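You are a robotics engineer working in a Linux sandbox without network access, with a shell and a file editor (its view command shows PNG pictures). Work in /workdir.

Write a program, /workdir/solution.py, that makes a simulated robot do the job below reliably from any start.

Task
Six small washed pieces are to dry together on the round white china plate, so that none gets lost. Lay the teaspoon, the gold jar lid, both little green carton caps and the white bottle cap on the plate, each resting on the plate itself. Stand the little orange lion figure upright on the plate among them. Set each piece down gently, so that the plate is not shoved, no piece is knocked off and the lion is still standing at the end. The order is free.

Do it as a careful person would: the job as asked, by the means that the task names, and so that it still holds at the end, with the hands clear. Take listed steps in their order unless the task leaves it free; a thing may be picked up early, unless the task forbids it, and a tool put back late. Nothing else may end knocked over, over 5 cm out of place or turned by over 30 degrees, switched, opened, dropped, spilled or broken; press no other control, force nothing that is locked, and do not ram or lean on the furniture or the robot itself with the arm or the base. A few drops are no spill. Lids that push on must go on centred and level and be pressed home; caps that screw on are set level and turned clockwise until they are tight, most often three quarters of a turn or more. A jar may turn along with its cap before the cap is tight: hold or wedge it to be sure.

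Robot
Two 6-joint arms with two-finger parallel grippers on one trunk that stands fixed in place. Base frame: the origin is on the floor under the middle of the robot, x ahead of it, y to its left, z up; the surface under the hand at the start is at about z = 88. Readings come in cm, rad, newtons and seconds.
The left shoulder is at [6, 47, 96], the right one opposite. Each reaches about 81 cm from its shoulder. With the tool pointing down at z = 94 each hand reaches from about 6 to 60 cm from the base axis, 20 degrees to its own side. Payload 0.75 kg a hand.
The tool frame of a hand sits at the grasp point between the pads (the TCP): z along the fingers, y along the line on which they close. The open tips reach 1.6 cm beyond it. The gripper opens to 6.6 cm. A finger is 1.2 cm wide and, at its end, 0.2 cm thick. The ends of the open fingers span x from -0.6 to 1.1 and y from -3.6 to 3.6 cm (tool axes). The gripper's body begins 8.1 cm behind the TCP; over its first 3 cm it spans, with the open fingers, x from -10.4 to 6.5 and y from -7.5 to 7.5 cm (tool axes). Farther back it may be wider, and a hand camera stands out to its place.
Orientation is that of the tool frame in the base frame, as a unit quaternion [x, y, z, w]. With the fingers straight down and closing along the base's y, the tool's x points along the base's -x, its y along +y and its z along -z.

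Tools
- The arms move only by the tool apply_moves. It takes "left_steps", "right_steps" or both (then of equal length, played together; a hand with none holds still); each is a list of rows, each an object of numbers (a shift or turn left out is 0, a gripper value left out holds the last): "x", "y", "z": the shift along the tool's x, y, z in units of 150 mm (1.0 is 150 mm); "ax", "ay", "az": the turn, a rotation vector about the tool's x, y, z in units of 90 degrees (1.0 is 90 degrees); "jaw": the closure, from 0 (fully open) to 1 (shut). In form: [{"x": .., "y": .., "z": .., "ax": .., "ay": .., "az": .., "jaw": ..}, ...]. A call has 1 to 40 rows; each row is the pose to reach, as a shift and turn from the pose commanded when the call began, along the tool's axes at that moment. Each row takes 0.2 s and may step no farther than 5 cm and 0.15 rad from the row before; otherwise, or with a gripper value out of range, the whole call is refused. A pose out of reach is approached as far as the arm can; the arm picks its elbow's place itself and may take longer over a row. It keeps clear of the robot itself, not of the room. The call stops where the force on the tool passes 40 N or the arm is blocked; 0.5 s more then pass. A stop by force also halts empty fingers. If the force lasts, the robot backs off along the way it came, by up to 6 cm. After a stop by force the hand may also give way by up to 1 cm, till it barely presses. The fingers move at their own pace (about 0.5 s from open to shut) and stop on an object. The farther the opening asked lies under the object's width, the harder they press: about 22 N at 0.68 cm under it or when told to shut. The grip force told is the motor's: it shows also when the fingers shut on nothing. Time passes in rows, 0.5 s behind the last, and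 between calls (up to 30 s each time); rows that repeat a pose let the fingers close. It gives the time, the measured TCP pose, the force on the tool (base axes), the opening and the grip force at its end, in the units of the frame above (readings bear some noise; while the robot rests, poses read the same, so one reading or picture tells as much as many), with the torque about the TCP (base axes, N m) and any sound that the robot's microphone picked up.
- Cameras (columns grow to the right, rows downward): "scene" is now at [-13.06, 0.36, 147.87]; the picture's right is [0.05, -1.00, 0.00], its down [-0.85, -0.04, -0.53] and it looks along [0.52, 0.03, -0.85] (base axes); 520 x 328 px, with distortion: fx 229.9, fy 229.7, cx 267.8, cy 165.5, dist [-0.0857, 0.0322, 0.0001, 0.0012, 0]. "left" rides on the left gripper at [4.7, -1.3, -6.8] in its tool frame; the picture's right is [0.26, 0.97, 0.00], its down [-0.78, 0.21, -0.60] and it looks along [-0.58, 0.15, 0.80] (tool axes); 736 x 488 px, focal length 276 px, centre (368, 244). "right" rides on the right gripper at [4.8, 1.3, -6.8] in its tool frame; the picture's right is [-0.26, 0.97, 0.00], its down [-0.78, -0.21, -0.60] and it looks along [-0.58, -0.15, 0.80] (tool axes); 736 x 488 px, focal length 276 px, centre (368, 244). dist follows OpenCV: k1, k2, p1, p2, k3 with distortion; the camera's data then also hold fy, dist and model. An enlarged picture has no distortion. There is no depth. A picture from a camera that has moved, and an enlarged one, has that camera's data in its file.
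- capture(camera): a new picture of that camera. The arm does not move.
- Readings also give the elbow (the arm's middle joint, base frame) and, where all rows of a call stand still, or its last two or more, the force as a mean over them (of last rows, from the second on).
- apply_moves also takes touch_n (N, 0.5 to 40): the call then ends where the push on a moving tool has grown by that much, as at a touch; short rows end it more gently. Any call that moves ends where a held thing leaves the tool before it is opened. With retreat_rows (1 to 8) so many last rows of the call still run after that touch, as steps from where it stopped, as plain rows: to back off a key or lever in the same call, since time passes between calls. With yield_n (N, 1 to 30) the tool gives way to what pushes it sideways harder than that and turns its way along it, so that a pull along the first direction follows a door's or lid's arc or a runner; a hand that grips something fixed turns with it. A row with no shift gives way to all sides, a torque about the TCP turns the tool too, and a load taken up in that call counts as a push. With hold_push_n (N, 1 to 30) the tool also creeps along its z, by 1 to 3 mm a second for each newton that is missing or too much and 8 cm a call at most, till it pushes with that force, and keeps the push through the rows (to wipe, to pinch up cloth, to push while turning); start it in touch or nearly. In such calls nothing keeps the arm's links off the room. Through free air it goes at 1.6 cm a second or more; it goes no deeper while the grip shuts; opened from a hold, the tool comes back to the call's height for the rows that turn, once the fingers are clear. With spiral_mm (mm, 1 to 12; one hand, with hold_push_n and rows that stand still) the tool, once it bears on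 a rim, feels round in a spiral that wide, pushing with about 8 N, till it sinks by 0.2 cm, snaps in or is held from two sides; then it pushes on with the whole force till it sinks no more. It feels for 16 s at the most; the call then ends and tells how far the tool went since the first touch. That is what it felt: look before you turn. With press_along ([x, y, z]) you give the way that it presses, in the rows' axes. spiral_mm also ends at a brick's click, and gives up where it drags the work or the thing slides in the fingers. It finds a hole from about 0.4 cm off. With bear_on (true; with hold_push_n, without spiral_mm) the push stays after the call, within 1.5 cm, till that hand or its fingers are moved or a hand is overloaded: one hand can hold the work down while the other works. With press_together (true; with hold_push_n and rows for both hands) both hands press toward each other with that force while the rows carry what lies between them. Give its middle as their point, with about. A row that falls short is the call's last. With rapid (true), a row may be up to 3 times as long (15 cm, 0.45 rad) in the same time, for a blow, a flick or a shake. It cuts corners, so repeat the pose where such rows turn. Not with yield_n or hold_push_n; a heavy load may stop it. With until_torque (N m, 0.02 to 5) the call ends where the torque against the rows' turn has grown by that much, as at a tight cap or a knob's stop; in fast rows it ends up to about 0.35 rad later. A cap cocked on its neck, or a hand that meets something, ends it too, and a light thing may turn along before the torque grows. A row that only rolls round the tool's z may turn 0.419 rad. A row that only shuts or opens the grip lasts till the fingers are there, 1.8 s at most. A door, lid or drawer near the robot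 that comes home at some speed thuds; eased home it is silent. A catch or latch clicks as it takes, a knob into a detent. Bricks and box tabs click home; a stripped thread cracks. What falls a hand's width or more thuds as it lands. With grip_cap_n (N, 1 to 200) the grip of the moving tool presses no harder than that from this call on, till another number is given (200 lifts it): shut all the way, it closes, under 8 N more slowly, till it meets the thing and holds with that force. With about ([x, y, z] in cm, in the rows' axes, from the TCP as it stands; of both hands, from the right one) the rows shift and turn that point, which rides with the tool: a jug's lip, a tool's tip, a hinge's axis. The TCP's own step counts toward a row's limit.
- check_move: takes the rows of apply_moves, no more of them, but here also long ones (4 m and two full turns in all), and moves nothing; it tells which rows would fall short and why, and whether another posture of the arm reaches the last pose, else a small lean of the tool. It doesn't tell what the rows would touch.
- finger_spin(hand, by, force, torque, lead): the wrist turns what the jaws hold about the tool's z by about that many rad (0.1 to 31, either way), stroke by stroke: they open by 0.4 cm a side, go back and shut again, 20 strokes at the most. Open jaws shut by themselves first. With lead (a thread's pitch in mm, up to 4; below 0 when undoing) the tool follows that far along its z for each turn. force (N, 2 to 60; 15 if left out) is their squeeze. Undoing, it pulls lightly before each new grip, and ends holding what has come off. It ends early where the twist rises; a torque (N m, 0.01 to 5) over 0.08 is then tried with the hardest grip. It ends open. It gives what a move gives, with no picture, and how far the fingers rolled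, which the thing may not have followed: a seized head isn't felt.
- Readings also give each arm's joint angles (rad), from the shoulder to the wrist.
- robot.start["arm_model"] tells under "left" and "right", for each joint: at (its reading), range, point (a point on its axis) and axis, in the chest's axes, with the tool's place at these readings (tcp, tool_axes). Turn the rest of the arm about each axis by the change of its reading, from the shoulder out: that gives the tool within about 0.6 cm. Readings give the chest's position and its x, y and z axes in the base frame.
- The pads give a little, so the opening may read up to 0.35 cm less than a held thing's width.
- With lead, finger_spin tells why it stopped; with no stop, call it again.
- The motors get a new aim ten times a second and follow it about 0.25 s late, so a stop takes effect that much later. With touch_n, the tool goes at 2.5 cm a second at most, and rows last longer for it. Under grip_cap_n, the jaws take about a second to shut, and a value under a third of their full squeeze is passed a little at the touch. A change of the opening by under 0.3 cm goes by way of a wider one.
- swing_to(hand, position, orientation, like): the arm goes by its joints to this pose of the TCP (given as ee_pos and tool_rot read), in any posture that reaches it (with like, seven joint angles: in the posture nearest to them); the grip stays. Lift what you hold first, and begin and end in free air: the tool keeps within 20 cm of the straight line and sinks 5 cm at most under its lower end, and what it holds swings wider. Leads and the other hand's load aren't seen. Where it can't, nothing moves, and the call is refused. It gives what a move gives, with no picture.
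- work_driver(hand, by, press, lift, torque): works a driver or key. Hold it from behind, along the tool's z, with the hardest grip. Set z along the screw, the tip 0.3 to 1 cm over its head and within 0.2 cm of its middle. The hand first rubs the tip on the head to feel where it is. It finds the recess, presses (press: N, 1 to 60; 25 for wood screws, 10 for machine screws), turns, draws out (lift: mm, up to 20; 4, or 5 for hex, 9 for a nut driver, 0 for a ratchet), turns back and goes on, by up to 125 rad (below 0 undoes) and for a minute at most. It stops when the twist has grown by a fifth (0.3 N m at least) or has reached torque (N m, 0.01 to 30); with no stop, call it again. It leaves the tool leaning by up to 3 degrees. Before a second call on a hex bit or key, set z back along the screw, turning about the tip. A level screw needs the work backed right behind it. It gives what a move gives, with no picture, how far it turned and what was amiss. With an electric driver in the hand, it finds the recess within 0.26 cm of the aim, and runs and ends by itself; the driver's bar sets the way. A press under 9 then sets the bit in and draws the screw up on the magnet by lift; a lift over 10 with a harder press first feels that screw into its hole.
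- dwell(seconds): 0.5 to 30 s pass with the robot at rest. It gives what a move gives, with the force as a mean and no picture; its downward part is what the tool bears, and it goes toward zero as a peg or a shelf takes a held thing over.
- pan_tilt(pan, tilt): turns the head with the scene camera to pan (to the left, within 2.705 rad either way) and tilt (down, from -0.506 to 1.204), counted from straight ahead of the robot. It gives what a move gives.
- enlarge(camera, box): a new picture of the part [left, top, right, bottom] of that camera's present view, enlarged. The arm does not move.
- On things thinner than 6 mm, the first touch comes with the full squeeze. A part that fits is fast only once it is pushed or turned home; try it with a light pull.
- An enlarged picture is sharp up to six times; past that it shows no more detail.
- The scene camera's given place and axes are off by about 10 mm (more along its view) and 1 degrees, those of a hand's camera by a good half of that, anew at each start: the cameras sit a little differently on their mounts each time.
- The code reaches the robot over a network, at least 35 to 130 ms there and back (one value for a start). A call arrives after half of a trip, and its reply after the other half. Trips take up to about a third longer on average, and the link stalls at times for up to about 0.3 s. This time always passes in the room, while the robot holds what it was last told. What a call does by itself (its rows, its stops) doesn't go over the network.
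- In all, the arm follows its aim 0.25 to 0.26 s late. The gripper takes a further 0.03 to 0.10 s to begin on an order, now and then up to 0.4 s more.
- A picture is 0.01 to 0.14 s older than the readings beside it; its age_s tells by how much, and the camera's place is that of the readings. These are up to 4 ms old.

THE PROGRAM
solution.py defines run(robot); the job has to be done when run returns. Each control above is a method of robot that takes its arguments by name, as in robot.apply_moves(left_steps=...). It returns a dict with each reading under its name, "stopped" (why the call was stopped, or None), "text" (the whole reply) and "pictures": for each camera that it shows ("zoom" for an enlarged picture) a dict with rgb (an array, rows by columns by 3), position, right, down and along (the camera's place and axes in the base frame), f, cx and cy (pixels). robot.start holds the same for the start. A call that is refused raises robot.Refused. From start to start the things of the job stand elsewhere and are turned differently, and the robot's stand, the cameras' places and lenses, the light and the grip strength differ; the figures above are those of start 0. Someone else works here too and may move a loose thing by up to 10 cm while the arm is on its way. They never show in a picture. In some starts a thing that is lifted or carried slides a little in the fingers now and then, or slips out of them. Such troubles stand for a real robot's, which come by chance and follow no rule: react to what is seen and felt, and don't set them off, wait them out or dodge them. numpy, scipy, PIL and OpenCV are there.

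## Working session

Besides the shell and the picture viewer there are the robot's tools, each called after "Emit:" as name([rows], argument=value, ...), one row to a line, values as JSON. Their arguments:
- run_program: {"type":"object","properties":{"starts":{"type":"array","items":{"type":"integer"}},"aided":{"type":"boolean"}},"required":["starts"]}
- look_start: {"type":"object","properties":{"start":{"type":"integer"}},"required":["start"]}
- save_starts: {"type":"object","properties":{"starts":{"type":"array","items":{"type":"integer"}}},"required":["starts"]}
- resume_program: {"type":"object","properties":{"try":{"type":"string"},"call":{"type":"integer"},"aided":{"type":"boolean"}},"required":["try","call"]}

Start 0 reads:
time_s: 0.0
left_ee_pos: [28.76, 4.14, 106.97]
left_tool_rot: [0.0, 1.0, 0.007, -0.004]
left_ft_force: [-1.5, 1.0, -0.5]
left_wrist_torque: [-0.09, -0.01, -0.04]
left_finger_gap: 6.56
left_grasp_force: 0.2
left_joint angles: [1.084, 0.51, 0.0, 0.803, 0.0, 1.845, 1.082]
left_elbow: [15.09, 29.52, 119.48]
right_ee_pos: [30.49, -18.09, 111.87]
right_tool_rot: [0.0, 1.0, -0.004, -0.003]
right_ft_force: [0.6, -0.4, 0.1]
right_wrist_torque: [0.02, 0.0, 0.0]
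right_finger_gap: 6.6
right_grasp_force: 0.0
right_joint angles: [0.867, 0.096, 0.0, 1.253, 0.0, 1.803, 0.867]
right_elbow: [11.52, -40.27, 125.22]
chest position: [0.0, -0.01, 96.0]
chest axes: [[1.0, 0.0, 0.0], [0.0, 1.0, 0.0], [0.0, 0.0, 1.0]]
head pan, tilt: [0.047, 1.018]
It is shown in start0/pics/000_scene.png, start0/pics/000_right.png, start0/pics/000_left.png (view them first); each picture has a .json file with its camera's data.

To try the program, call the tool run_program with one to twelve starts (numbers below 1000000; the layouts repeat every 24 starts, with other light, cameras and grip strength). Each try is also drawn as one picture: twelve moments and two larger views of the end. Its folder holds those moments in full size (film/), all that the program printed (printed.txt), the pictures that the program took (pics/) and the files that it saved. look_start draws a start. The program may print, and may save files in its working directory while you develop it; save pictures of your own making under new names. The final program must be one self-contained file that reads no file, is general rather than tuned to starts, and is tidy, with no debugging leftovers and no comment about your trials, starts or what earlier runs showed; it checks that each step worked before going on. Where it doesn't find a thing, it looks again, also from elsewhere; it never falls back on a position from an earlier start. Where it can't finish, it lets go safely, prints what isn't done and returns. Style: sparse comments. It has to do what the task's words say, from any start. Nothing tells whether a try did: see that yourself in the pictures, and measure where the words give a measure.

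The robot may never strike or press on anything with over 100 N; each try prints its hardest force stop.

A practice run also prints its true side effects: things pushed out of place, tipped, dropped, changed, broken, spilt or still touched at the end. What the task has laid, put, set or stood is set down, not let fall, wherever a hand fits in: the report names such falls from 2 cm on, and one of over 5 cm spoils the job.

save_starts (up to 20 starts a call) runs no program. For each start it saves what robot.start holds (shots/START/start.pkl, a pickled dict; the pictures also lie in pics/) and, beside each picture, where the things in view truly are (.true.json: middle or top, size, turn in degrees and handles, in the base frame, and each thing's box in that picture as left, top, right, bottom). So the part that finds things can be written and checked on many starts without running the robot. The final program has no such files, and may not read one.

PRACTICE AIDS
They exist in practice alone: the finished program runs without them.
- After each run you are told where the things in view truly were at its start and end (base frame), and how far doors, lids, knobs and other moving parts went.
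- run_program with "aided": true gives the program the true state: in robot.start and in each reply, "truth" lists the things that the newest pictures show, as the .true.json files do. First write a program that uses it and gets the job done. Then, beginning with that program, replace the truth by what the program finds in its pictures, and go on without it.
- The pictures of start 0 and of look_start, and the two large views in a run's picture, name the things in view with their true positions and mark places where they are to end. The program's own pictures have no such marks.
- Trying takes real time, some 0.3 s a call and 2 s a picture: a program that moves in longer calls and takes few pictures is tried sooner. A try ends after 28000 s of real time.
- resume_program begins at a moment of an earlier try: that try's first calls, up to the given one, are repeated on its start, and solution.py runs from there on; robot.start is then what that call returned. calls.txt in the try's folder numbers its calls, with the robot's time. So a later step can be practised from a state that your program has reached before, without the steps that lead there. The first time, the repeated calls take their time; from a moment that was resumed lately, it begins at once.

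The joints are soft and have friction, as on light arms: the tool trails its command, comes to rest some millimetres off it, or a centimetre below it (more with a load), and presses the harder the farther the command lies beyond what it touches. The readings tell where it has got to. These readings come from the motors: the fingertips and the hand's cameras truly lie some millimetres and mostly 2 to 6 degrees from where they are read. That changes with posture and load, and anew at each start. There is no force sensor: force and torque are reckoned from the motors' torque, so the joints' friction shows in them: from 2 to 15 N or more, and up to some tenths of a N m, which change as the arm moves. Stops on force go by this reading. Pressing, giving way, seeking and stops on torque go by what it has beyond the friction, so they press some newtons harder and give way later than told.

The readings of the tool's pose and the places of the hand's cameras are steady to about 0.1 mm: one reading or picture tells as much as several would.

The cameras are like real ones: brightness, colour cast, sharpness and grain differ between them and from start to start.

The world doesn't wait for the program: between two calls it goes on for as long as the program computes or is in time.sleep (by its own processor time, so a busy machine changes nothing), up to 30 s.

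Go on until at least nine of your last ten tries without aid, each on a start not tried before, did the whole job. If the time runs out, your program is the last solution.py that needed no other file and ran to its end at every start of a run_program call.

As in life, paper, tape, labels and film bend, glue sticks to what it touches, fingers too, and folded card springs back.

```bash
cd /workdir; ls -laR . | head -50; for f in start0/pics/*.json; do echo $f; cat $f; echo; done; nproc; python3 -c "import cv2, scipy, numpy, sys; print(cv2.__version__, scipy.__version__, numpy.__version__, sys.version)"; pip list 2>/dev/null
```

```text
.:
total 16
drwxr-xr-x  4 agent agent 4096 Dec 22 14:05 .
drwxr-xr-x 22 root  root  4096 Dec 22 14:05 ..
drwxr-xr-x  2 agent agent 4096 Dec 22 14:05 pics
drwxr-xr-x  3 agent agent 4096 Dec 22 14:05 start0

./pics:
total 8
drwxr-xr-x 2 agent agent 4096 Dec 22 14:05 .
drwxr-xr-x 4 agent agent 4096 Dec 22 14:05 ..

./start0:
total 12
drwxr-xr-x 3 agent agent 4096 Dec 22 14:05 .
drwxr-xr-x 4 agent agent 4096 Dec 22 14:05 ..
drwxr-xr-x 2 agent agent 4096 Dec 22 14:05 pics

./start0/pics:
total 1060
drwxr-xr-x 2 agent agent   4096 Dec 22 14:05 .
drwxr-xr-x 3 agent agent   4096 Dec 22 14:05 ..
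-rw-r--r-- 1 agent agent    195 Jan  1  1970 000_left.json
-rw-r--r-- 1 agent agent 398433 Jan  1  1970 000_left.png
-rw-r--r-- 1 agent agent    198 Jan  1  1970 000_right.json
-rw-r--r-- 1 agent agent 427134 Jan  1  1970 000_right.png
-rw-r--r-- 1 agent agent    273 Jan  1  1970 000_scene.json
-rw-r--r-- 1 agent agent 230695 Jan  1  1970 000_scene.png
start0/pics/000_left.json
{"position": [23.96, 2.86, 113.86], "right": [-0.2561, 0.9665, 0.0145], "down": [0.7794, 0.1976, 0.5946], "along": [0.5719, 0.1636, -0.8038], "f": 275.6, "cx": 368.0, "cy": 244.0, "age_s": 0.121}
start0/pics/000_right.json
{"position": [25.8, -16.79, 118.76], "right": [0.2554, 0.9667, -0.0102], "down": [0.7796, -0.1997, 0.5936], "along": [0.5718, -0.1596, -0.8047], "f": 275.6, "cx": 368.0, "cy": 244.0, "age_s": 0.125}
start0/pics/000_scene.json
{"position": [-13.06, 0.36, 147.87], "right": [0.0475, -0.9989, 0.0], "down": [-0.8499, -0.0405, -0.5253], "along": [0.5247, 0.025, -0.8509], "f": 229.9, "cx": 267.8, "cy": 165.5, "fy": 229.7, "dist": [-0.0857, 0.0322, 0.0001, 0.0012, 0], "model": "radial", "age_s": 0.125}
2
4.12.0 1.16.1 2.3.5 3.13.15 (main, Aug  5 2026, 12:25:43) [GCC 15.3.0]
```

View /workdir/start0/pics/000_scene.png

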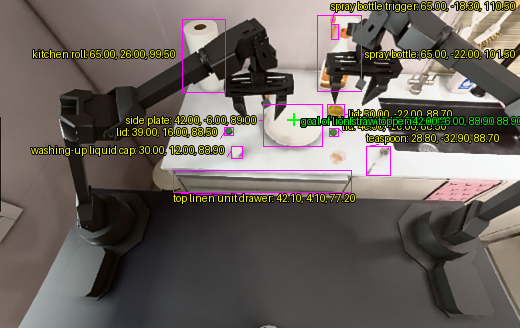

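View /workdir/start0/pics/000_left.png

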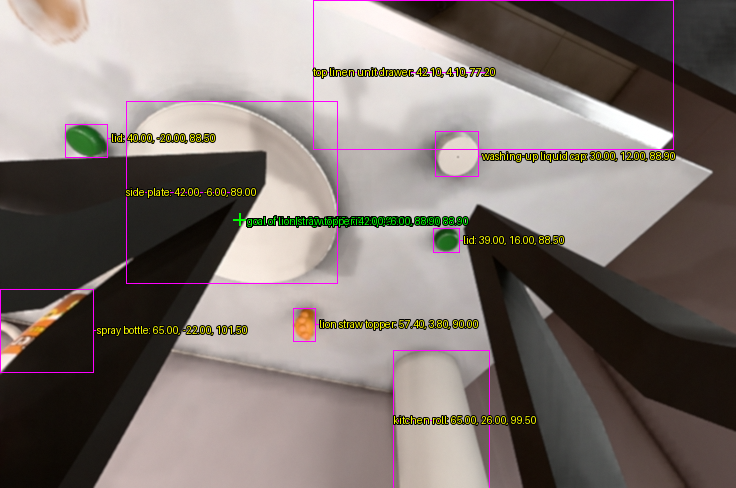

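View /workdir/start0/pics/000_right.png

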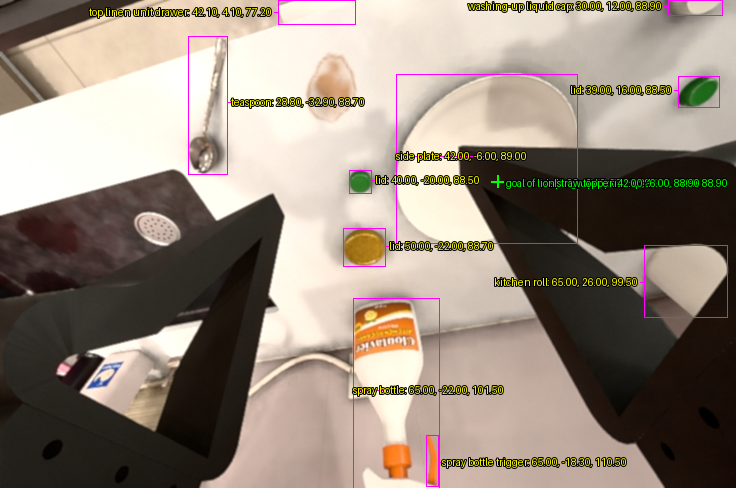

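Emit:
save_starts(starts=[0,1,2,3,4,5,6,7,8,9,10,11])

```text
shots/0: start.pkl, pics/000_scene.true.json, pics/000_right.true.json, pics/000_left.true.json
shots/1: start.pkl, pics/000_scene.true.json, pics/000_right.true.json, pics/000_left.true.json
shots/2: start.pkl, pics/000_scene.true.json, pics/000_right.true.json, pics/000_left.true.json
shots/3: start.pkl, pics/000_scene.true.json, pics/000_right.true.json, pics/000_left.true.json
shots/4: start.pkl, pics/000_scene.true.json, pics/000_right.true.json, pics/000_left.true.json
shots/5: start.pkl, pics/000_scene.true.json, pics/000_right.true.json, pics/000_left.true.json
shots/6: start.pkl, pics/000_scene.true.json, pics/000_right.true.json, pics/000_left.true.json
shots/7: start.pkl, pics/000_scene.true.json, pics/000_right.true.json, pics/000_left.true.json
shots/8: start.pkl, pics/000_scene.true.json, pics/000_right.true.json, pics/000_left.true.json
shots/9: start.pkl, pics/000_scene.true.json, pics/000_right.true.json, pics/000_left.true.json
shots/10: start.pkl, pics/000_scene.true.json, pics/000_right.true.json, pics/000_left.true.json
shots/11: start.pkl, pics/000_scene.true.json, pics/000_right.true.json, pics/000_left.true.json
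```

```bash
cd /workdir; ls -R shots/0; cat shots/0/pics/000_scene.true.json; echo; cat shots/0/pics/000_left.true.json; echo; python3 -c "
import pickle
s=pickle.load(open('shots/0/start.pkl','rb'))
for k,v in s.items():
    if k=='pictures':
        for c,p in v.items(): print(c,{a:(b if a!='rgb' else b.shape) for a,b in p.items()})
    else: print(k,repr(v))
"
```

```text
shots/0:
pics
start.pkl

shots/0/pics:
000_left.json
000_left.png
000_left.true.json
000_right.json
000_right.png
000_right.true.json
000_scene.json
000_scene.png
000_scene.true.json
{"time_s": 0.0, "things": [{"name": "teaspoon", "centre": [28.8, -32.9, 88.7], "size": [14.0, 2.9, 1.4], "yaw": -41.0, "tilt": 0, "foot_top_z": [88.0, 89.4], "handles": [[27.3, -31.6, 88.7]], "box": [366, 146, 390, 175]}, {"name": "side plate", "centre": [42.0, -6.0, 89.0], "size": [20.0, 19.7, 2.0], "yaw": -171.0, "tilt": 0, "foot_top_z": [88.0, 90.0], "box": [263, 104, 322, 146]}, {"name": "lid", "centre": [50.0, -22.0, 88.7], "size": [6.1, 6.1, 1.4], "yaw": -90.0, "tilt": 0, "foot_top_z": [88.0, 89.4], "box": [327, 104, 344, 119]}, {"name": "lid", "centre": [39.0, 16.0, 88.5], "size": [2.7, 2.7, 1.1], "yaw": -90.0, "tilt": 0, "foot_top_z": [88.0, 89.1], "box": [224, 127, 233, 135]}, {"name": "lid", "centre": [40.0, -20.0, 88.5], "size": [2.7, 2.7, 1.1], "yaw": -90.0, "tilt": 0, "foot_top_z": [88.0, 89.1], "box": [329, 128, 338, 136]}, {"name": "washing-up liquid cap", "centre": [30.0, 12.0, 88.9], "size": [3.4, 3.4, 1.8], "yaw": -90.0, "tilt": 0, "foot_top_z": [88.0, 89.8], "box": [231, 146, 242, 158]}, {"name": "lion straw topper", "centre": [57.4, 3.8, 90.0], "size": [3.4, 3.3, 4.0], "yaw": 34.0, "tilt": 0, "foot_top_z": [88.0, 92.0]}, {"name": "top linen unit drawer", "centre": [42.1, 4.1, 77.2], "handles": [[22.6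, 4.1, 84.6]], "moves": "slides", "axis": [-1.0, 0.0, 0.0], "now": 0.0, "shut_open": [0.0, 38.5], "box": [173, 170, 351, 192]}, {"name": "spray bottle trigger", "centre": [65.0, -18.3, 110.5], "handles": [[65.0, -17.6, 110.0]], "moves": "turns", "axis": [-1.0, 0.0, 0.0], "pivot": [65.0, -18.7, 112.8], "now": -0.0, "shut_open": [0.0, 20.0], "box": [331, 24, 338, 39]}, {"name": "spray bottle", "centre": [65.0, -22.0, 101.5], "size": [11.1, 5.8, 27.0], "yaw": -90.0, "tilt": 0, "foot_top_z": [88.0, 115.0], "box": [317, 15, 361, 91]}, {"name": "kitchen roll", "centre": [65.0, 26.0, 99.5], "size": [11.2, 11.2, 23.0], "yaw": -90.0, "tilt": 0, "foot_top_z": [88.0, 111.0], "box": [182, 19, 225, 92]}]}
{"time_s": 0.0, "things": [{"name": "teaspoon", "centre": [28.8, -32.9, 88.7], "size": [14.0, 2.9, 1.4], "yaw": -41.0, "tilt": 0, "foot_top_z": [88.0, 89.4], "handles": [[27.3, -31.6, 88.7]]}, {"name": "side plate", "centre": [42.0, -6.0, 89.0], "size": [20.0, 19.7, 2.0], "yaw": -171.0, "tilt": 0, "foot_top_z": [88.0, 90.0], "box": [126, 101, 337, 283]}, {"name": "lid", "centre": [50.0, -22.0, 88.7], "size": [6.1, 6.1, 1.4], "yaw": -90.0, "tilt": 0, "foot_top_z": [88.0, 89.4]}, {"name": "lid", "centre": [39.0, 16.0, 88.5], "size": [2.7, 2.7, 1.1], "yaw": -90.0, "tilt": 0, "foot_top_z": [88.0, 89.1], "box": [433, 228, 459, 252]}, {"name": "lid", "centre": [40.0, -20.0, 88.5], "size": [2.7, 2.7, 1.1], "yaw": -90.0, "tilt": 0, "foot_top_z": [88.0, 89.1], "box": [65, 124, 107, 157]}, {"name": "washing-up liquid cap", "centre": [30.0, 12.0, 88.9], "size": [3.4, 3.4, 1.8], "yaw": -90.0, "tilt": 0, "foot_top_z": [88.0, 89.8], "box": [435, 131, 478, 176]}, {"name": "lion straw topper", "centre": [57.4, 3.8, 90.0], "size": [3.4, 3.3, 4.0], "yaw": 34.0, "tilt": 0, "foot_top_z": [88.0, 92.0],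 "box": [293, 308, 315, 341]}, {"name": "top linen unit drawer", "centre": [42.1, 4.1, 77.2], "handles": [[22.6, 4.1, 84.6]], "moves": "slides", "axis": [-1.0, 0.0, 0.0], "now": 0.0, "shut_open": [0.0, 38.5], "box": [313, 0, 673, 149]}, {"name": "spray bottle trigger", "centre": [65.0, -18.3, 110.5], "handles": [[65.0, -17.6, 110.0]], "moves": "turns", "axis": [-1.0, 0.0, 0.0], "pivot": [65.0, -18.7, 112.8], "now": -0.0, "shut_open": [0.0, 20.0]}, {"name": "spray bottle", "centre": [65.0, -22.0, 101.5], "size": [11.1, 5.8, 27.0], "yaw": -90.0, "tilt": 0, "foot_top_z": [88.0, 115.0], "box": [0, 289, 93, 372]}, {"name": "kitchen roll", "centre": [65.0, 26.0, 99.5], "size": [11.2, 11.2, 23.0], "yaw": -90.0, "tilt": 0, "foot_top_z": [88.0, 111.0], "box": [393, 350, 489, 488]}]}
stopped None
text 'time_s: 0.0\nleft_ee_pos: [28.76, 4.14, 106.97]\nleft_tool_rot: [0.0, 1.0, 0.007, -0.004]\nleft_ft_force: [-1.5, 1.0, -0.5]\nleft_wrist_torque: [-0.09, -0.01, -0.04]\nleft_finger_gap: 6.56\nleft_grasp_force: 0.2\nleft_joint angles: [1.084, 0.51, 0.0, 0.803, 0.0, 1.845, 1.082]\nleft_elbow: [15.09, 29.52, 119.48]\nright_ee_pos: [30.49, -18.09, 111.87]\nright_tool_rot: [0.0, 1.0, -0.004, -0.003]\nright_ft_force: [0.6, -0.4, 0.1]\nright_wrist_torque: [0.02, 0.0, 0.0]\nright_finger_gap: 6.6\nright_grasp_force: 0.0\nright_joint angles: [0.867, 0.096, 0.0, 1.253, 0.0, 1.803, 0.867]\nright_elbow: [11.52, -40.27, 125.22]\nchest position: [0.0, -0.01, 96.0]\nchest axes: [[1.0, 0.0, 0.0], [0.0, 1.0, 0.0], [0.0, 0.0, 1.0]]\nhead pan, tilt: [0.047, 1.018]'
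time_s 0.0
left_ee_pos [28.76, 4.14, 106.97]
left_tool_rot [0.0, 1.0, 0.007, -0.004]
left_ft_force [-1.5, 1.0, -0.5]
left_wrist_torque [-0.09, -0.01, -0.04]
left_finger_gap 6.56
left_grasp_force 0.2
left_joint angles [1.084, 0.51, 0.0, 0.803, 0.0, 1.845, 1.082]
left_elbow [15.09, 29.52, 119.48]
right_ee_pos [30.49, -18.09, 111.87]
right_tool_rot [0.0, 1.0, -0.004, -0.003]
right_ft_force [0.6, -0.4, 0.1]
right_wrist_torque [0.02, 0.0, 0.0]
right_finger_gap 6.6
right_grasp_force 0.0
right_joint angles [0.867, 0.096, 0.0, 1.253, 0.0, 1.803, 0.867]
right_elbow [11.52, -40.27, 125.22]
chest position [0.0, -0.01, 96.0]
chest axes [[1.0, 0.0, 0.0], [0.0, 1.0, 0.0], [0.0, 0.0, 1.0]]
head pan, tilt [0.047, 1.018]
scene {'position': array([-13.06,   0.36, 147.87]), 'right': array([ 0.0475, -0.9989,  0.    ]), 'down': array([-0.8499, -0.0405, -0.5253]), 'along': array([ 0.5247,  0.025 , -0.8509]), 'f': 229.9, 'cx': 267.8, 'cy': 165.5, 'fy': 229.7, 'dist': array([-0.0857,  0.0322,  0.0001,  0.0012,  0.    ]), 'model': 'radial', 'age_s': 0.125, 'rgb': (328, 520, 3)}
right {'position': array([ 25.8 , -16.79, 118.76]), 'right': array([ 0.2554,  0.9667, -0.0102]), 'down': array([ 0.7796, -0.1997,  0.5936]), 'along': array([ 0.5718, -0.1596, -0.8047]), 'f': 275.6, 'cx': 368.0, 'cy': 244.0, 'age_s': 0.125, 'rgb': (488, 736, 3)}
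left {'position': array([ 23.96,   2.86, 113.86]), 'right': array([-0.2561,  0.9665,  0.0145]), 'down': array([0.7794, 0.1976, 0.5946]), 'along': array([ 0.5719,  0.1636, -0.8038]), 'f': 275.6, 'cx': 368.0, 'cy': 244.0, 'age_s': 0.121, 'rgb': (488, 736, 3)}
arm_model {'left': {'at': [1.08298, 0.50964, 0.0, 0.80268, -0.00035, 1.84499, 1.0828], 'range': [[-3.05433, 3.05433], [-1.81514, 1.22173], [0.0, 0.0], [0.03491, 3.10669], [-3.05433, 3.05433], [-1.8326, 2.19911], [-3.05433, 3.05433]], 'point': [[6.0, 47.0, -4.8], [6.0, 47.0, 0.0], [6.0, 47.0, 0.0], [15.3, 29.48, 23.28], [24.36, 12.4, 28.39], [28.89, 3.86, 30.95], [28.81, 4.0, 20.48]], 'axis': [[0.0, 0.0, -1.0], [0.8834, 0.4686, 0.0], [0.0, 0.0, 0.0], [0.8834, 0.4686, 0.0], [-0.4531, 0.854, -0.2556], [0.8833, 0.4687, 0.0003], [0.0071, -0.014, 0.9999]], 'slides': [False, False, False, False, False, False, False], 'tcp': [28.75, 4.14, 10.98], 'tool_axes': [[-1.0, -0.0006, 0.0063], [-0.0005, 0.9999, 0.014], [-0.0063, 0.014, -0.9999]]}, 'right': {'at': [0.8683, 0.09634, 0.0, 1.25367, 0.00035, 1.80258, 0.86691], 'range': [[-3.05433, 3.05433], [-1.81514, 1.22173], [0.0, 0.0], [0.03491, 3.10669], [-3.05433, 3.05433], [-1.8326, 2.19911], [-3.05433, 3.05433]], 'point': [[6.0, -47.0, -4.81], [6.0, -47.0, 0.0], [6.0, -47.0, 0.0], [11.7, -40.27, 29.29], [24.3, -25.38, 33.67], [30.61, -17.93, 35.86], [30.53, -18.02, 25.38]], 'axis': [[0.0, 0.0, 1.0], [-0.7632, 0.6461, 0.0], [0.0, 0.0, 0.0], [-0.7632, 0.6461, 0.0], [0.6304, 0.7447, 0.219], [-0.7633, 0.6461, 0.0004], [-0.0074, -0.0081, -0.9999]], 'slides': [False, False, False, False, False, False, False], 'tcp': [30.47, -18.09, 15.88], 'tool_axes': [[-1.0, -0.0007, 0.0067], [-0.0008, 1.0, -0.0081], [-0.0066, -0.0081, -0.9999]]}}
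```

```bash
cd /workdir; cat > show_truth.py <<'E'
import json,glob,pickle,sys
for s in sorted(int(d.split('/')[-1]) for d in glob.glob('shots/*')):
    T={}
    for c in ['scene','left','right']:
        for t in json.load(open(f'shots/{s}/pics/000_{c}.true.json'))['things']:
            T[(t['name'],tuple(t['centre']))]=t
    st=pickle.load(open(f'shots/{s}/start.pkl','rb'))
    print('--',s,st['left_ee_pos'],st['right_ee_pos'],st['head pan, tilt'],st['chest position'])
    for t in T.values():
        if 'trigger' in t['name']: continue
        print('   ',t['name'],t['centre'],t.get('size'),t.get('yaw'),t.get('tilt'),t.get('foot_top_z'),t.get('handles',''))
E
python3 show_truth.py
python3 -c "
from PIL import Image
W=Image.new('RGB',(520*3,328*4))
for s in range(12):
    W.paste(Image.open(f'shots/{s}/pics/000_scene.png'),(520*(s%3),328*(s//3)))
W.save('m_scene.png')
"
```

```text
-- 0 [28.76, 4.14, 106.97] [30.49, -18.09, 111.87] [0.047, 1.018] [0.0, -0.01, 96.0]
    teaspoon [28.8, -32.9, 88.7] [14.0, 2.9, 1.4] -41.0 0 [88.0, 89.4] [[27.3, -31.6, 88.7]]
    side plate [42.0, -6.0, 89.0] [20.0, 19.7, 2.0] -171.0 0 [88.0, 90.0] 
    lid [50.0, -22.0, 88.7] [6.1, 6.1, 1.4] -90.0 0 [88.0, 89.4] 
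    lid [39.0, 16.0, 88.5] [2.7, 2.7, 1.1] -90.0 0 [88.0, 89.1] 
    lid [40.0, -20.0, 88.5] [2.7, 2.7, 1.1] -90.0 0 [88.0, 89.1] 
    washing-up liquid cap [30.0, 12.0, 88.9] [3.4, 3.4, 1.8] -90.0 0 [88.0, 89.8] 
    lion straw topper [57.4, 3.8, 90.0] [3.4, 3.3, 4.0] 34.0 0 [88.0, 92.0] 
    top linen unit drawer [42.1, 4.1, 77.2] None None None None [[22.6, 4.1, 84.6]]
    spray bottle [65.0, -22.0, 101.5] [11.1, 5.8, 27.0] -90.0 0 [88.0, 115.0] 
    kitchen roll [65.0, 26.0, 99.5] [11.2, 11.2, 23.0] -90.0 0 [88.0, 111.0] 
-- 1 [27.75, 8.63, 107.09] [27.36, -9.57, 107.07] [0.182, 0.654] [0.02, 0.0, 95.97]
    teaspoon [29.0, -21.9, 88.7] [14.0, 2.9, 1.4] -99.0 0 [88.0, 89.4] [[29.3, -20.0, 88.7]]
    side plate [40.8, 0.6, 89.0] [20.0, 19.7, 2.0] -94.0 0 [88.0, 90.0] 
    lid [50.0, -17.0, 88.7] [6.1, 6.1, 1.4] -90.0 0 [88.0, 89.4] 
    lid [39.0, 21.0, 88.5] [2.7, 2.7, 1.1] -90.0 0 [88.0, 89.1] 
    lid [40.0, -15.0, 88.5] [2.7, 2.7, 1.1] -90.0 0 [88.0, 89.1] 
    washing-up liquid cap [30.0, 17.0, 88.9] [3.4, 3.4, 1.8] -90.0 0 [88.0, 89.8] 
    lion straw topper [58.7, 11.2, 90.0] [3.4, 3.3, 4.0] -115.0 0 [88.0, 92.0] 
    top linen unit drawer [42.1, 9.1, 77.2] None None None None [[22.6, 9.1, 84.6]]
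    spray bottle [65.0, -17.0, 101.5] [11.1, 5.8, 27.0] -90.0 0 [88.0, 115.0] 
    kitchen roll [65.0, 31.0, 99.5] [11.2, 11.2, 23.0] -90.0 0 [88.0, 111.0] 
    heater power button [45.4, -26.3, 144.0] None None None None [[45.0, -26.3, 144.0]]
-- 2 [27.06, 10.47, 111.16] [34.81, -23.18, 107.2] [-0.037, 0.857] [-0.01, 0.01, 95.99]
    teaspoon [41.8, -28.7, 88.7] [14.0, 2.9, 1.4] 9.0 0 [88.0, 89.4] [[39.9, -29.0, 88.7]]
    side plate [44.6, -6.1, 89.0] [20.0, 19.7, 2.0] 96.0 0 [88.0, 90.0] 
    lid [55.0, -22.0, 88.7] [6.1, 6.1, 1.4] -90.0 0 [88.0, 89.4] 
    lid [44.0, 16.0, 88.5] [2.7, 2.7, 1.1] -90.0 0 [88.0, 89.1] 
    lid [45.0, -20.0, 88.5] [2.7, 2.7, 1.1] -90.0 0 [88.0, 89.1] 
    washing-up liquid cap [35.0, 12.0, 88.9] [3.4, 3.4, 1.8] -90.0 0 [88.0, 89.8] 
    lion straw topper [57.2, 13.8, 90.0] [3.4, 3.3, 4.0] -25.0 0 [88.0, 92.0] 
    spray bottle [70.0, -22.0, 101.5] [11.1, 5.8, 27.0] -90.0 0 [88.0, 115.0] 
    top linen unit drawer [47.1, 4.1, 77.2] None None None None [[27.6, 4.1, 84.6]]
-- 3 [37.53, 28.49, 107.16] [28.34, -6.04, 107.01] [0.234, 0.998] [-0.0, -0.0, 96.01]
    teaspoon [30.9, -18.0, 88.7] [14.0, 2.9, 1.4] 110.0 0 [88.0, 89.4] [[31.6, -19.8, 88.7]]
    side plate [48.6, 8.6, 89.0] [20.0, 19.7, 2.0] 67.0 0 [88.0, 90.0] 
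    lid [50.0, -12.0, 88.7] [6.1, 6.1, 1.4] -90.0 0 [88.0, 89.4] 
    lid [39.0, 26.0, 88.5] [2.7, 2.7, 1.1] -90.0 0 [88.0, 89.1] 
    lid [40.0, -10.0, 88.5] [2.7, 2.7, 1.1] -90.0 0 [88.0, 89.1] 
    washing-up liquid cap [30.0, 22.0, 88.9] [3.4, 3.4, 1.8] -90.0 0 [88.0, 89.8] 
    lion straw topper [51.2, 40.5, 90.0] [3.4, 3.3, 4.0] 82.0 0 [88.0, 92.0] 
    kitchen roll [65.0, 36.0, 99.5] [11.2, 11.2, 23.0] -90.0 0 [88.0, 111.0] 
    top linen unit drawer [42.1, 14.1, 77.2] None None None None [[22.6, 14.1, 84.6]]
    spray bottle [65.0, -12.0, 101.5] [11.1, 5.8, 27.0] -90.0 0 [88.0, 115.0] 
-- 4 [27.02, 10.55, 109.44] [27.03, -10.64, 107.1] [-0.326, 0.944] [0.01, 0.01, 96.01]
    teaspoon [32.1, -22.8, 88.7] [14.0, 2.9, 1.4] -110.0 0 [88.0, 89.4] [[32.7, -21.0, 88.7]]
    side plate [32.3, 2.0, 89.0] [20.0, 19.7, 2.0] -170.0 0 [88.0, 90.0] 
    lid [50.0, -17.0, 88.7] [6.1, 6.1, 1.4] -90.0 0 [88.0, 89.4] 
    lid [39.0, 21.0, 88.5] [2.7, 2.7, 1.1] -90.0 0 [88.0, 89.1] 
    lid [40.0, -15.0, 88.5] [2.7, 2.7, 1.1] -90.0 0 [88.0, 89.1] 
    washing-up liquid cap [30.0, 17.0, 88.9] [3.4, 3.4, 1.8] -90.0 0 [88.0, 89.8] 
    lion straw topper [57.9, 21.9, 90.0] [3.4, 3.3, 4.0] -163.0 0 [88.0, 92.0] 
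    top linen unit drawer [42.1, 9.1, 77.2] None None None None [[22.6, 9.1, 84.6]]
    spray bottle [65.0, -17.0, 101.5] [11.1, 5.8, 27.0] -90.0 0 [88.0, 115.0] 
    kitchen roll [65.0, 31.0, 99.5] [11.2, 11.2, 23.0] -90.0 0 [88.0, 111.0] 
-- 5 [30.85, 17.47, 107.19] [27.44, -9.36, 107.06] [-0.262, 0.716] [-0.0, 0.01, 95.99]
    teaspoon [35.4, -21.5, 88.7] [14.0, 2.9, 1.4] -2.0 0 [88.0, 89.4] [[33.5, -21.5, 88.7]]
    side plate [46.7, 0.1, 89.0] [20.0, 19.7, 2.0] -98.0 0 [88.0, 90.0] 
    lid [50.0, -17.0, 88.7] [6.1, 6.1, 1.4] -90.0 0 [88.0, 89.4] 
    lid [39.0, 21.0, 88.5] [2.7, 2.7, 1.1] -90.0 0 [88.0, 89.1] 
    lid [40.0, -15.0, 88.5] [2.7, 2.7, 1.1] -90.0 0 [88.0, 89.1] 
    washing-up liquid cap [30.0, 17.0, 88.9] [3.4, 3.4, 1.8] -90.0 0 [88.0, 89.8] 
    lion straw topper [50.6, 24.2, 90.0] [3.4, 3.3, 4.0] 7.0 0 [88.0, 92.0] 
    top linen unit drawer [42.1, 9.1, 77.2] None None None None [[22.6, 9.1, 84.6]]
    kitchen roll [65.0, 31.0, 99.5] [11.2, 11.2, 23.0] -90.0 0 [88.0, 111.0] 
    spray bottle [65.0, -17.0, 101.5] [11.1, 5.8, 27.0] -90.0 0 [88.0, 115.0] 
    heater power button [45.4, -26.3, 144.0] None None None None [[45.0, -26.3, 144.0]]
-- 6 [27.08, 10.47, 109.33] [26.52, -11.79, 107.13] [-0.124, 0.834] [-0.0, -0.02, 96.02]
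    teaspoon [42.2, -31.8, 88.7] [14.0, 2.9, 1.4] 93.0 0 [88.0, 89.4] [[42.3, -33.7, 88.7]]
    side plate [50.6, -2.0, 89.0] [20.0, 19.7, 2.0] -157.0 0 [88.0, 90.0] 
    lid [50.0, -22.0, 88.7] [6.1, 6.1, 1.4] -90.0 0 [88.0, 89.4] 
    lid [39.0, 16.0, 88.5] [2.7, 2.7, 1.1] -90.0 0 [88.0, 89.1] 
    lid [40.0, -20.0, 88.5] [2.7, 2.7, 1.1] -90.0 0 [88.0, 89.1] 
    washing-up liquid cap [30.0, 12.0, 88.9] [3.4, 3.4, 1.8] -90.0 0 [88.0, 89.8] 
    lion straw topper [45.3, 21.4, 90.0] [3.4, 3.3, 4.0] 156.0 0 [88.0, 92.0] 
    top linen unit drawer [42.1, 4.1, 77.2] None None None None [[22.6, 4.1, 84.6]]
    spray bottle [65.0, -22.0, 101.5] [11.1, 5.8, 27.0] -90.0 0 [88.0, 115.0] 
    kitchen roll [65.0, 26.0, 99.5] [11.2, 11.2, 23.0] -90.0 0 [88.0, 111.0] 
-- 7 [26.67, 11.31, 107.08] [30.7, -17.75, 107.19] [0.079, 0.668] [-0.01, 0.01, 95.99]
    teaspoon [33.9, -30.6, 88.7] [14.0, 2.9, 1.4] 20.0 0 [88.0, 89.4] [[32.1, -31.3, 88.7]]
    side plate [49.9, 0.7, 89.0] [20.0, 19.7, 2.0] 14.0 0 [88.0, 90.0] 
    lid [50.0, -22.0, 88.7] [6.1, 6.1, 1.4] -90.0 0 [88.0, 89.4] 
    lid [39.0, 16.0, 88.5] [2.7, 2.7, 1.1] -90.0 0 [88.0, 89.1] 
    lid [40.0, -20.0, 88.5] [2.7, 2.7, 1.1] -90.0 0 [88.0, 89.1] 
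    washing-up liquid cap [30.0, 12.0, 88.9] [3.4, 3.4, 1.8] -90.0 0 [88.0, 89.8] 
    lion straw topper [38.6, 22.3, 90.0] [3.4, 3.3, 4.0] 29.0 0 [88.0, 92.0] 
    top linen unit drawer [42.1, 4.1, 77.2] None None None None [[22.6, 4.1, 84.6]]
    spray bottle [65.0, -22.0, 101.5] [11.1, 5.8, 27.0] -90.0 0 [88.0, 115.0] 
    kitchen roll [65.0, 26.0, 99.5] [11.2, 11.2, 23.0] -90.0 0 [88.0, 111.0] 
    heater power button [45.4, -31.3, 144.0] None None None None [[45.0, -31.3, 144.0]]
-- 8 [31.3, 16.68, 107.19] [27.26, -9.89, 107.08] [-0.068, 0.798] [0.0, 0.02, 96.01]
    teaspoon [35.9, -29.2, 88.7] [14.0, 2.9, 1.4] 116.0 0 [88.0, 89.4] [[36.8, -30.9, 88.7]]
    side plate [47.3, 5.4, 89.0] [20.0, 19.7, 2.0] 67.0 0 [88.0, 90.0] 
    lid [50.0, -17.0, 88.7] [6.1, 6.1, 1.4] -90.0 0 [88.0, 89.4] 
    lid [39.0, 21.0, 88.5] [2.7, 2.7, 1.1] -90.0 0 [88.0, 89.1] 
    lid [40.0, -15.0, 88.5] [2.7, 2.7, 1.1] -90.0 0 [88.0, 89.1] 
    washing-up liquid cap [30.0, 17.0, 88.9] [3.4, 3.4, 1.8] -90.0 0 [88.0, 89.8] 
    lion straw topper [48.8, 29.9, 90.0] [3.4, 3.3, 4.0] -122.0 0 [88.0, 92.0] 
    top linen unit drawer [42.1, 9.1, 77.2] None None None None [[22.6, 9.1, 84.6]]
    kitchen roll [65.0, 31.0, 99.5] [11.2, 11.2, 23.0] -90.0 0 [88.0, 111.0] 
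    spray bottle [65.0, -17.0, 101.5] [11.1, 5.8, 27.0] -90.0 0 [88.0, 115.0] 
-- 9 [33.33, 25.36, 110.33] [28.2, -6.72, 106.98] [-0.08, 0.808] [0.02, 0.01, 96.01]
    teaspoon [38.7, -20.8, 88.7] [14.0, 2.9, 1.4] 158.0 0 [88.0, 89.4] [[40.5, -21.5, 88.7]]
    side plate [40.7, 5.2, 89.0] [20.0, 19.7, 2.0] 99.0 0 [88.0, 90.0] 
    lid [50.0, -12.0, 88.7] [6.1, 6.1, 1.4] -90.0 0 [88.0, 89.4] 
    lid [39.0, 26.0, 88.5] [2.7, 2.7, 1.1] -90.0 0 [88.0, 89.1] 
    lid [40.0, -10.0, 88.5] [2.7, 2.7, 1.1] -90.0 0 [88.0, 89.1] 
    washing-up liquid cap [30.0, 22.0, 88.9] [3.4, 3.4, 1.8] -90.0 0 [88.0, 89.8] 
    lion straw topper [37.3, 34.7, 90.0] [3.4, 3.3, 4.0] -29.0 0 [88.0, 92.0] 
    kitchen roll [65.0, 36.0, 99.5] [11.2, 11.2, 23.0] -90.0 0 [88.0, 111.0] 
    top linen unit drawer [42.1, 14.1, 77.2] None None None None [[22.6, 14.1, 84.6]]
    spray bottle [65.0, -12.0, 101.5] [11.1, 5.8, 27.0] -90.0 0 [88.0, 115.0] 
-- 10 [27.15, 10.24, 107.07] [27.47, -9.15, 107.07] [-0.12, 0.665] [0.0, 0.02, 96.0]
    teaspoon [35.6, -16.5, 88.7] [14.0, 2.9, 1.4] -73.0 0 [88.0, 89.4] [[35.0, -14.7, 88.7]]
    side plate [54.7, 2.2, 89.0] [20.0, 19.7, 2.0] 95.0 0 [88.0, 90.0] 
    lid [55.0, -17.0, 88.7] [6.1, 6.1, 1.4] -90.0 0 [88.0, 89.4] 
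    lid [44.0, 21.0, 88.5] [2.7, 2.7, 1.1] -90.0 0 [88.0, 89.1] 
    lid [45.0, -15.0, 88.5] [2.7, 2.7, 1.1] -90.0 0 [88.0, 89.1] 
    washing-up liquid cap [35.0, 17.0, 88.9] [3.4, 3.4, 1.8] -90.0 0 [88.0, 89.8] 
    lion straw topper [51.5, 22.5, 90.0] [3.4, 3.3, 4.0] 99.0 0 [88.0, 92.0] 
    top linen unit drawer [47.1, 9.1, 77.2] None None None None [[27.6, 9.1, 84.6]]
    spray bottle [70.0, -17.0, 101.5] [11.1, 5.8, 27.0] -90.0 0 [88.0, 115.0] 
-- 11 [28.82, 20.67, 113.41] [28.1, -7.18, 107.06] [-0.124, 0.695] [0.01, 0.01, 96.01]
    teaspoon [36.8, -22.8, 88.7] [14.0, 2.9, 1.4] -36.0 0 [88.0, 89.4] [[35.2, -21.7, 88.7]]
    side plate [54.6, 10.0, 89.0] [20.0, 19.7, 2.0] -66.0 0 [88.0, 90.0] 
    lid [50.0, -12.0, 88.7] [6.1, 6.1, 1.4] -90.0 0 [88.0, 89.4] 
    lid [39.0, 26.0, 88.5] [2.7, 2.7, 1.1] -90.0 0 [88.0, 89.1] 
    lid [40.0, -10.0, 88.5] [2.7, 2.7, 1.1] -90.0 0 [88.0, 89.1] 
    washing-up liquid cap [30.0, 22.0, 88.9] [3.4, 3.4, 1.8] -90.0 0 [88.0, 89.8] 
    lion straw topper [45.4, 37.6, 90.0] [3.4, 3.3, 4.0] 134.0 0 [88.0, 92.0] 
    spray bottle [65.0, -12.0, 101.5] [11.1, 5.8, 27.0] -90.0 0 [88.0, 115.0] 
    top linen unit drawer [42.1, 14.1, 77.2] None None None None [[22.6, 14.1, 84.6]]
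    kitchen roll [65.0, 36.0, 99.5] [11.2, 11.2, 23.0] -90.0 0 [88.0, 111.0] 
    heater power button [45.4, -21.3, 144.0] None None None None [[45.0, -21.3, 144.0]]
```

View /workdir/m_scene.png

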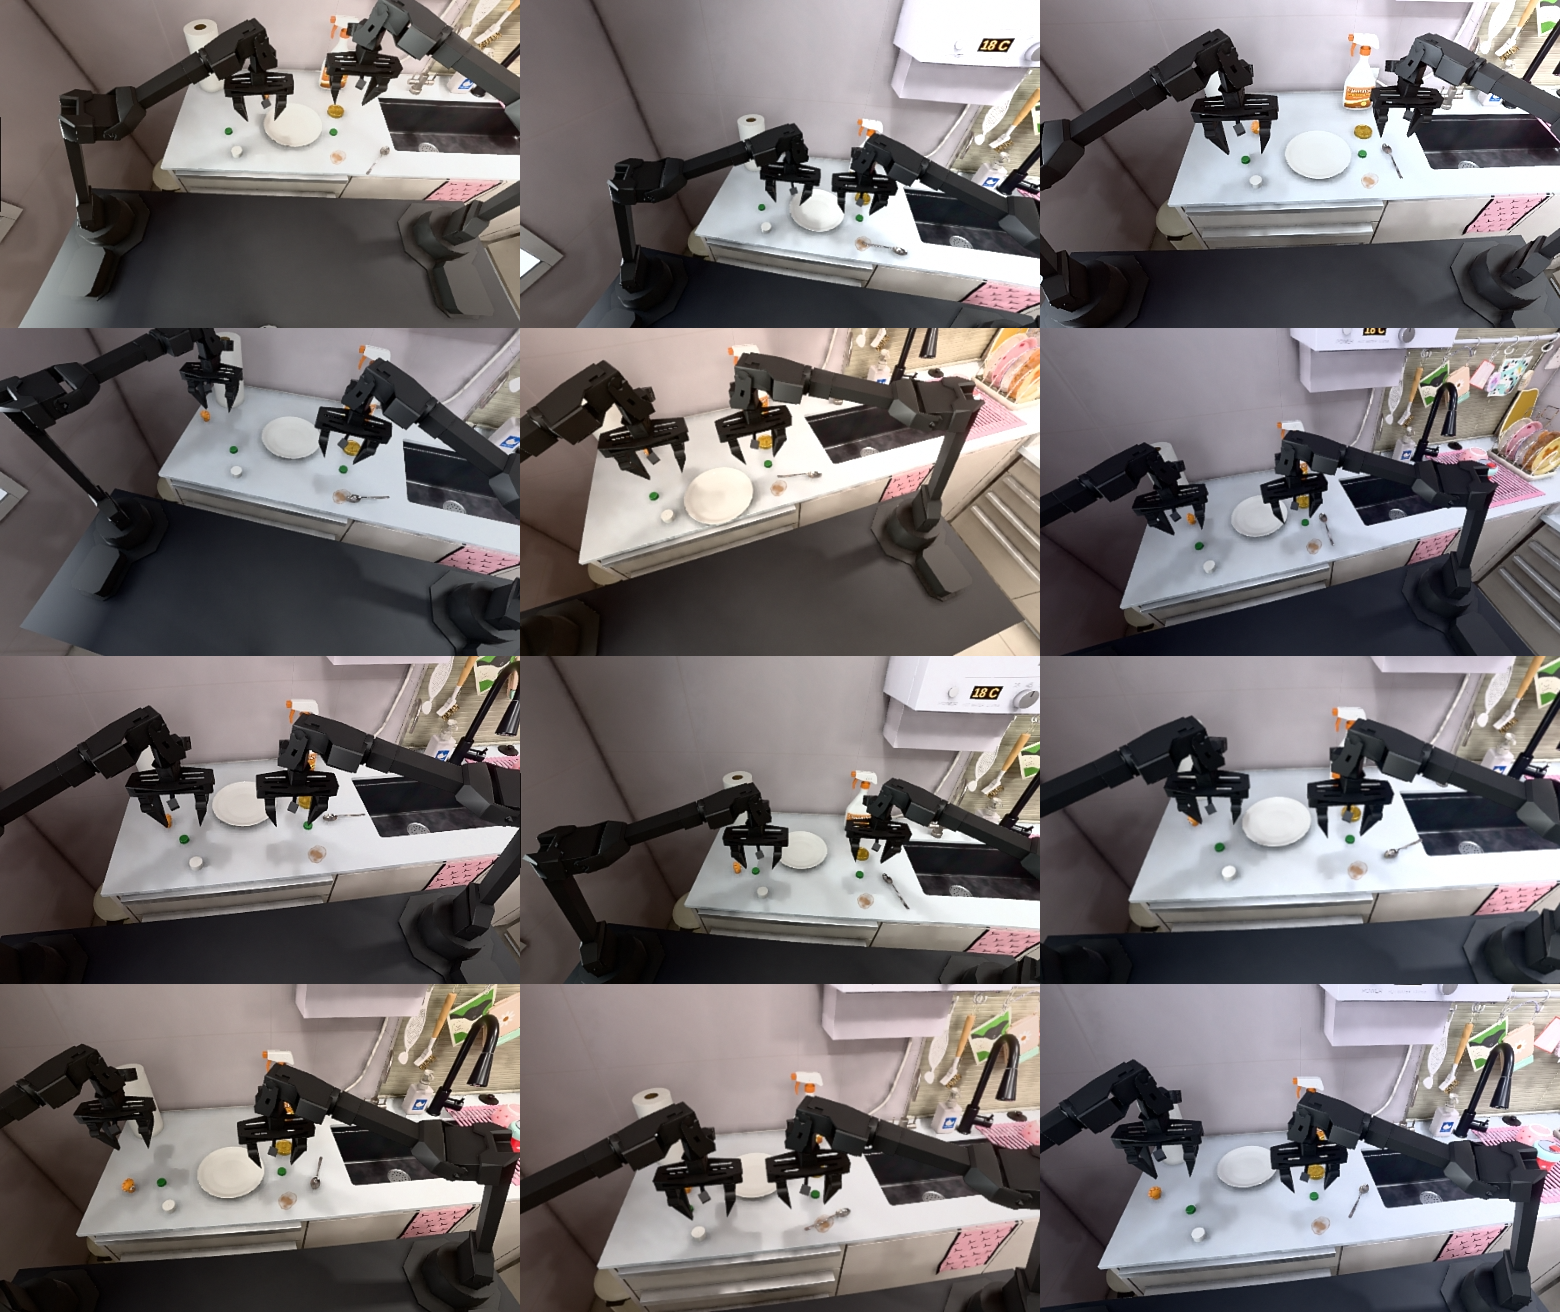

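Emit:
save_starts(starts=[12,13,14,15,16,17,18,19,20,21,22,23])

```text
shots/12: start.pkl, pics/000_scene.true.json, pics/000_right.true.json, pics/000_left.true.json
shots/13: start.pkl, pics/000_scene.true.json, pics/000_right.true.json, pics/000_left.true.json
shots/14: start.pkl, pics/000_scene.true.json, pics/000_right.true.json, pics/000_left.true.json
shots/15: start.pkl, pics/000_scene.true.json, pics/000_right.true.json, pics/000_left.true.json
shots/16: start.pkl, pics/000_scene.true.json, pics/000_right.true.json, pics/000_left.true.json
shots/17: start.pkl, pics/000_scene.true.json, pics/000_right.true.json, pics/000_left.true.json
shots/18: start.pkl, pics/000_scene.true.json, pics/000_right.true.json, pics/000_left.true.json
shots/19: start.pkl, pics/000_scene.true.json, pics/000_right.true.json, pics/000_left.true.json
shots/20: start.pkl, pics/000_scene.true.json, pics/000_right.true.json, pics/000_left.true.json
shots/21: start.pkl, pics/000_scene.true.json, pics/000_right.true.json, pics/000_left.true.json
shots/22: start.pkl, pics/000_scene.true.json, pics/000_right.true.json, pics/000_left.true.json
shots/23: start.pkl, pics/000_scene.true.json, pics/000_right.true.json, pics/000_left.true.json
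```

```bash
cd /workdir; python3 - <<'E'
import json,glob,pickle,sys
for s in range(24):
    T={}
    for c in ['scene','left','right']:
        for t in json.load(open(f'shots/{s}/pics/000_{c}.true.json'))['things']:
            T[(t['name'],tuple(t['centre']))]=t
    o=''
    for t in T.values():
        if t['name'] in('teaspoon','side plate','lion straw topper','washing-up liquid cap'): o+=f" | {t['name'][:6]} {t['centre'][:2]} {t.get('yaw')}"
    print(s,o, sorted(set(t['name'] for t in T.values())-{'teaspoon','side plate','lion straw topper','washing-up liquid cap','lid','spray bottle','kitchen roll','spray bottle trigger','top linen unit drawer'}))
from PIL import Image
W=Image.new('RGB',(736*2,488*3))
for i,s in enumerate([3,6,10]):
    W.paste(Image.open(f'shots/{s}/pics/000_left.png'),(0,488*i))
    W.paste(Image.open(f'shots/{s}/pics/000_right.png'),(736,488*i))
W.save('m_hand.png')
E
```

```text
0  | teaspo [28.8, -32.9] -41.0 | side p [42.0, -6.0] -171.0 | washin [30.0, 12.0] -90.0 | lion s [57.4, 3.8] 34.0 []
1  | teaspo [29.0, -21.9] -99.0 | side p [40.8, 0.6] -94.0 | washin [30.0, 17.0] -90.0 | lion s [58.7, 11.2] -115.0 ['heater power button']
2  | teaspo [41.8, -28.7] 9.0 | side p [44.6, -6.1] 96.0 | washin [35.0, 12.0] -90.0 | lion s [57.2, 13.8] -25.0 []
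3  | teaspo [30.9, -18.0] 110.0 | side p [48.6, 8.6] 67.0 | washin [30.0, 22.0] -90.0 | lion s [51.2, 40.5] 82.0 []
4  | teaspo [32.1, -22.8] -110.0 | side p [32.3, 2.0] -170.0 | washin [30.0, 17.0] -90.0 | lion s [57.9, 21.9] -163.0 []
5  | teaspo [35.4, -21.5] -2.0 | side p [46.7, 0.1] -98.0 | washin [30.0, 17.0] -90.0 | lion s [50.6, 24.2] 7.0 ['heater power button']
6  | teaspo [42.2, -31.8] 93.0 | side p [50.6, -2.0] -157.0 | washin [30.0, 12.0] -90.0 | lion s [45.3, 21.4] 156.0 []
7  | teaspo [33.9, -30.6] 20.0 | side p [49.9, 0.7] 14.0 | washin [30.0, 12.0] -90.0 | lion s [38.6, 22.3] 29.0 ['heater power button']
8  | teaspo [35.9, -29.2] 116.0 | side p [47.3, 5.4] 67.0 | washin [30.0, 17.0] -90.0 | lion s [48.8, 29.9] -122.0 []
9  | teaspo [38.7, -20.8] 158.0 | side p [40.7, 5.2] 99.0 | washin [30.0, 22.0] -90.0 | lion s [37.3, 34.7] -29.0 []
10  | teaspo [35.6, -16.5] -73.0 | side p [54.7, 2.2] 95.0 | washin [35.0, 17.0] -90.0 | lion s [51.5, 22.5] 99.0 []
11  | teaspo [36.8, -22.8] -36.0 | side p [54.6, 10.0] -66.0 | washin [30.0, 22.0] -90.0 | lion s [45.4, 37.6] 134.0 ['heater power button']
12  | teaspo [32.9, -24.9] 53.0 | side p [46.9, 0.5] -5.0 | washin [30.0, 17.0] -90.0 | lion s [38.0, 27.0] -85.0 []
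13  | teaspo [42.2, -34.2] -1.0 | side p [53.5, 2.7] -169.0 | washin [30.0, 12.0] -90.0 | lion s [35.5, 10.5] -24.0 ['heater plug', 'pure water lever']
14  | teaspo [32.6, -23.1] -156.0 | side p [42.4, 5.4] -91.0 | washin [30.0, 22.0] -90.0 | lion s [51.6, 25.1] -38.0 []
15  | teaspo [27.7, -28.7] 97.0 | side p [37.7, 1.4] -162.0 | washin [30.0, 17.0] -90.0 | lion s [47.0, 25.3] -53.0 []
16  | teaspo [27.4, -27.2] -96.0 | side p [35.6, 3.1] -176.0 | washin [30.0, 17.0] -90.0 | lion s [59.1, 11.4] -20.0 []
17  | teaspo [41.4, -34.1] 74.0 | side p [49.5, -6.0] -4.0 | washin [30.0, 12.0] -90.0 | lion s [57.6, 8.4] 54.0 []
18  | teaspo [31.8, -22.9] -116.0 | side p [43.1, 3.5] 4.0 | washin [30.0, 17.0] -90.0 | lion s [59.7, 14.4] -61.0 []
19  | teaspo [31.4, -26.5] 42.0 | side p [45.0, 3.9] 1.0 | washin [30.0, 17.0] -90.0 | lion s [36.1, 26.1] -108.0 ['heater plug']
20  | teaspo [36.8, -24.3] -124.0 | side p [39.9, 0.1] 174.0 | washin [30.0, 17.0] -90.0 | lion s [53.8, 27.4] 101.0 ['heater power button']
21  | teaspo [31.7, -29.1] -50.0 | side p [45.0, 6.7] 88.0 | washin [30.0, 17.0] -90.0 | lion s [59.3, 17.0] -94.0 []
22  | teaspo [29.7, -25.4] -55.0 | side p [44.8, -4.4] -177.0 | washin [30.0, 12.0] -90.0 | lion s [55.8, 26.9] 66.0 ['heater power button']
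23  | teaspo [38.6, -24.9] -34.0 | side p [47.0, 5.5] -172.0 | washin [30.0, 17.0] -90.0 | lion s [61.8, 18.6] -107.0 []
```

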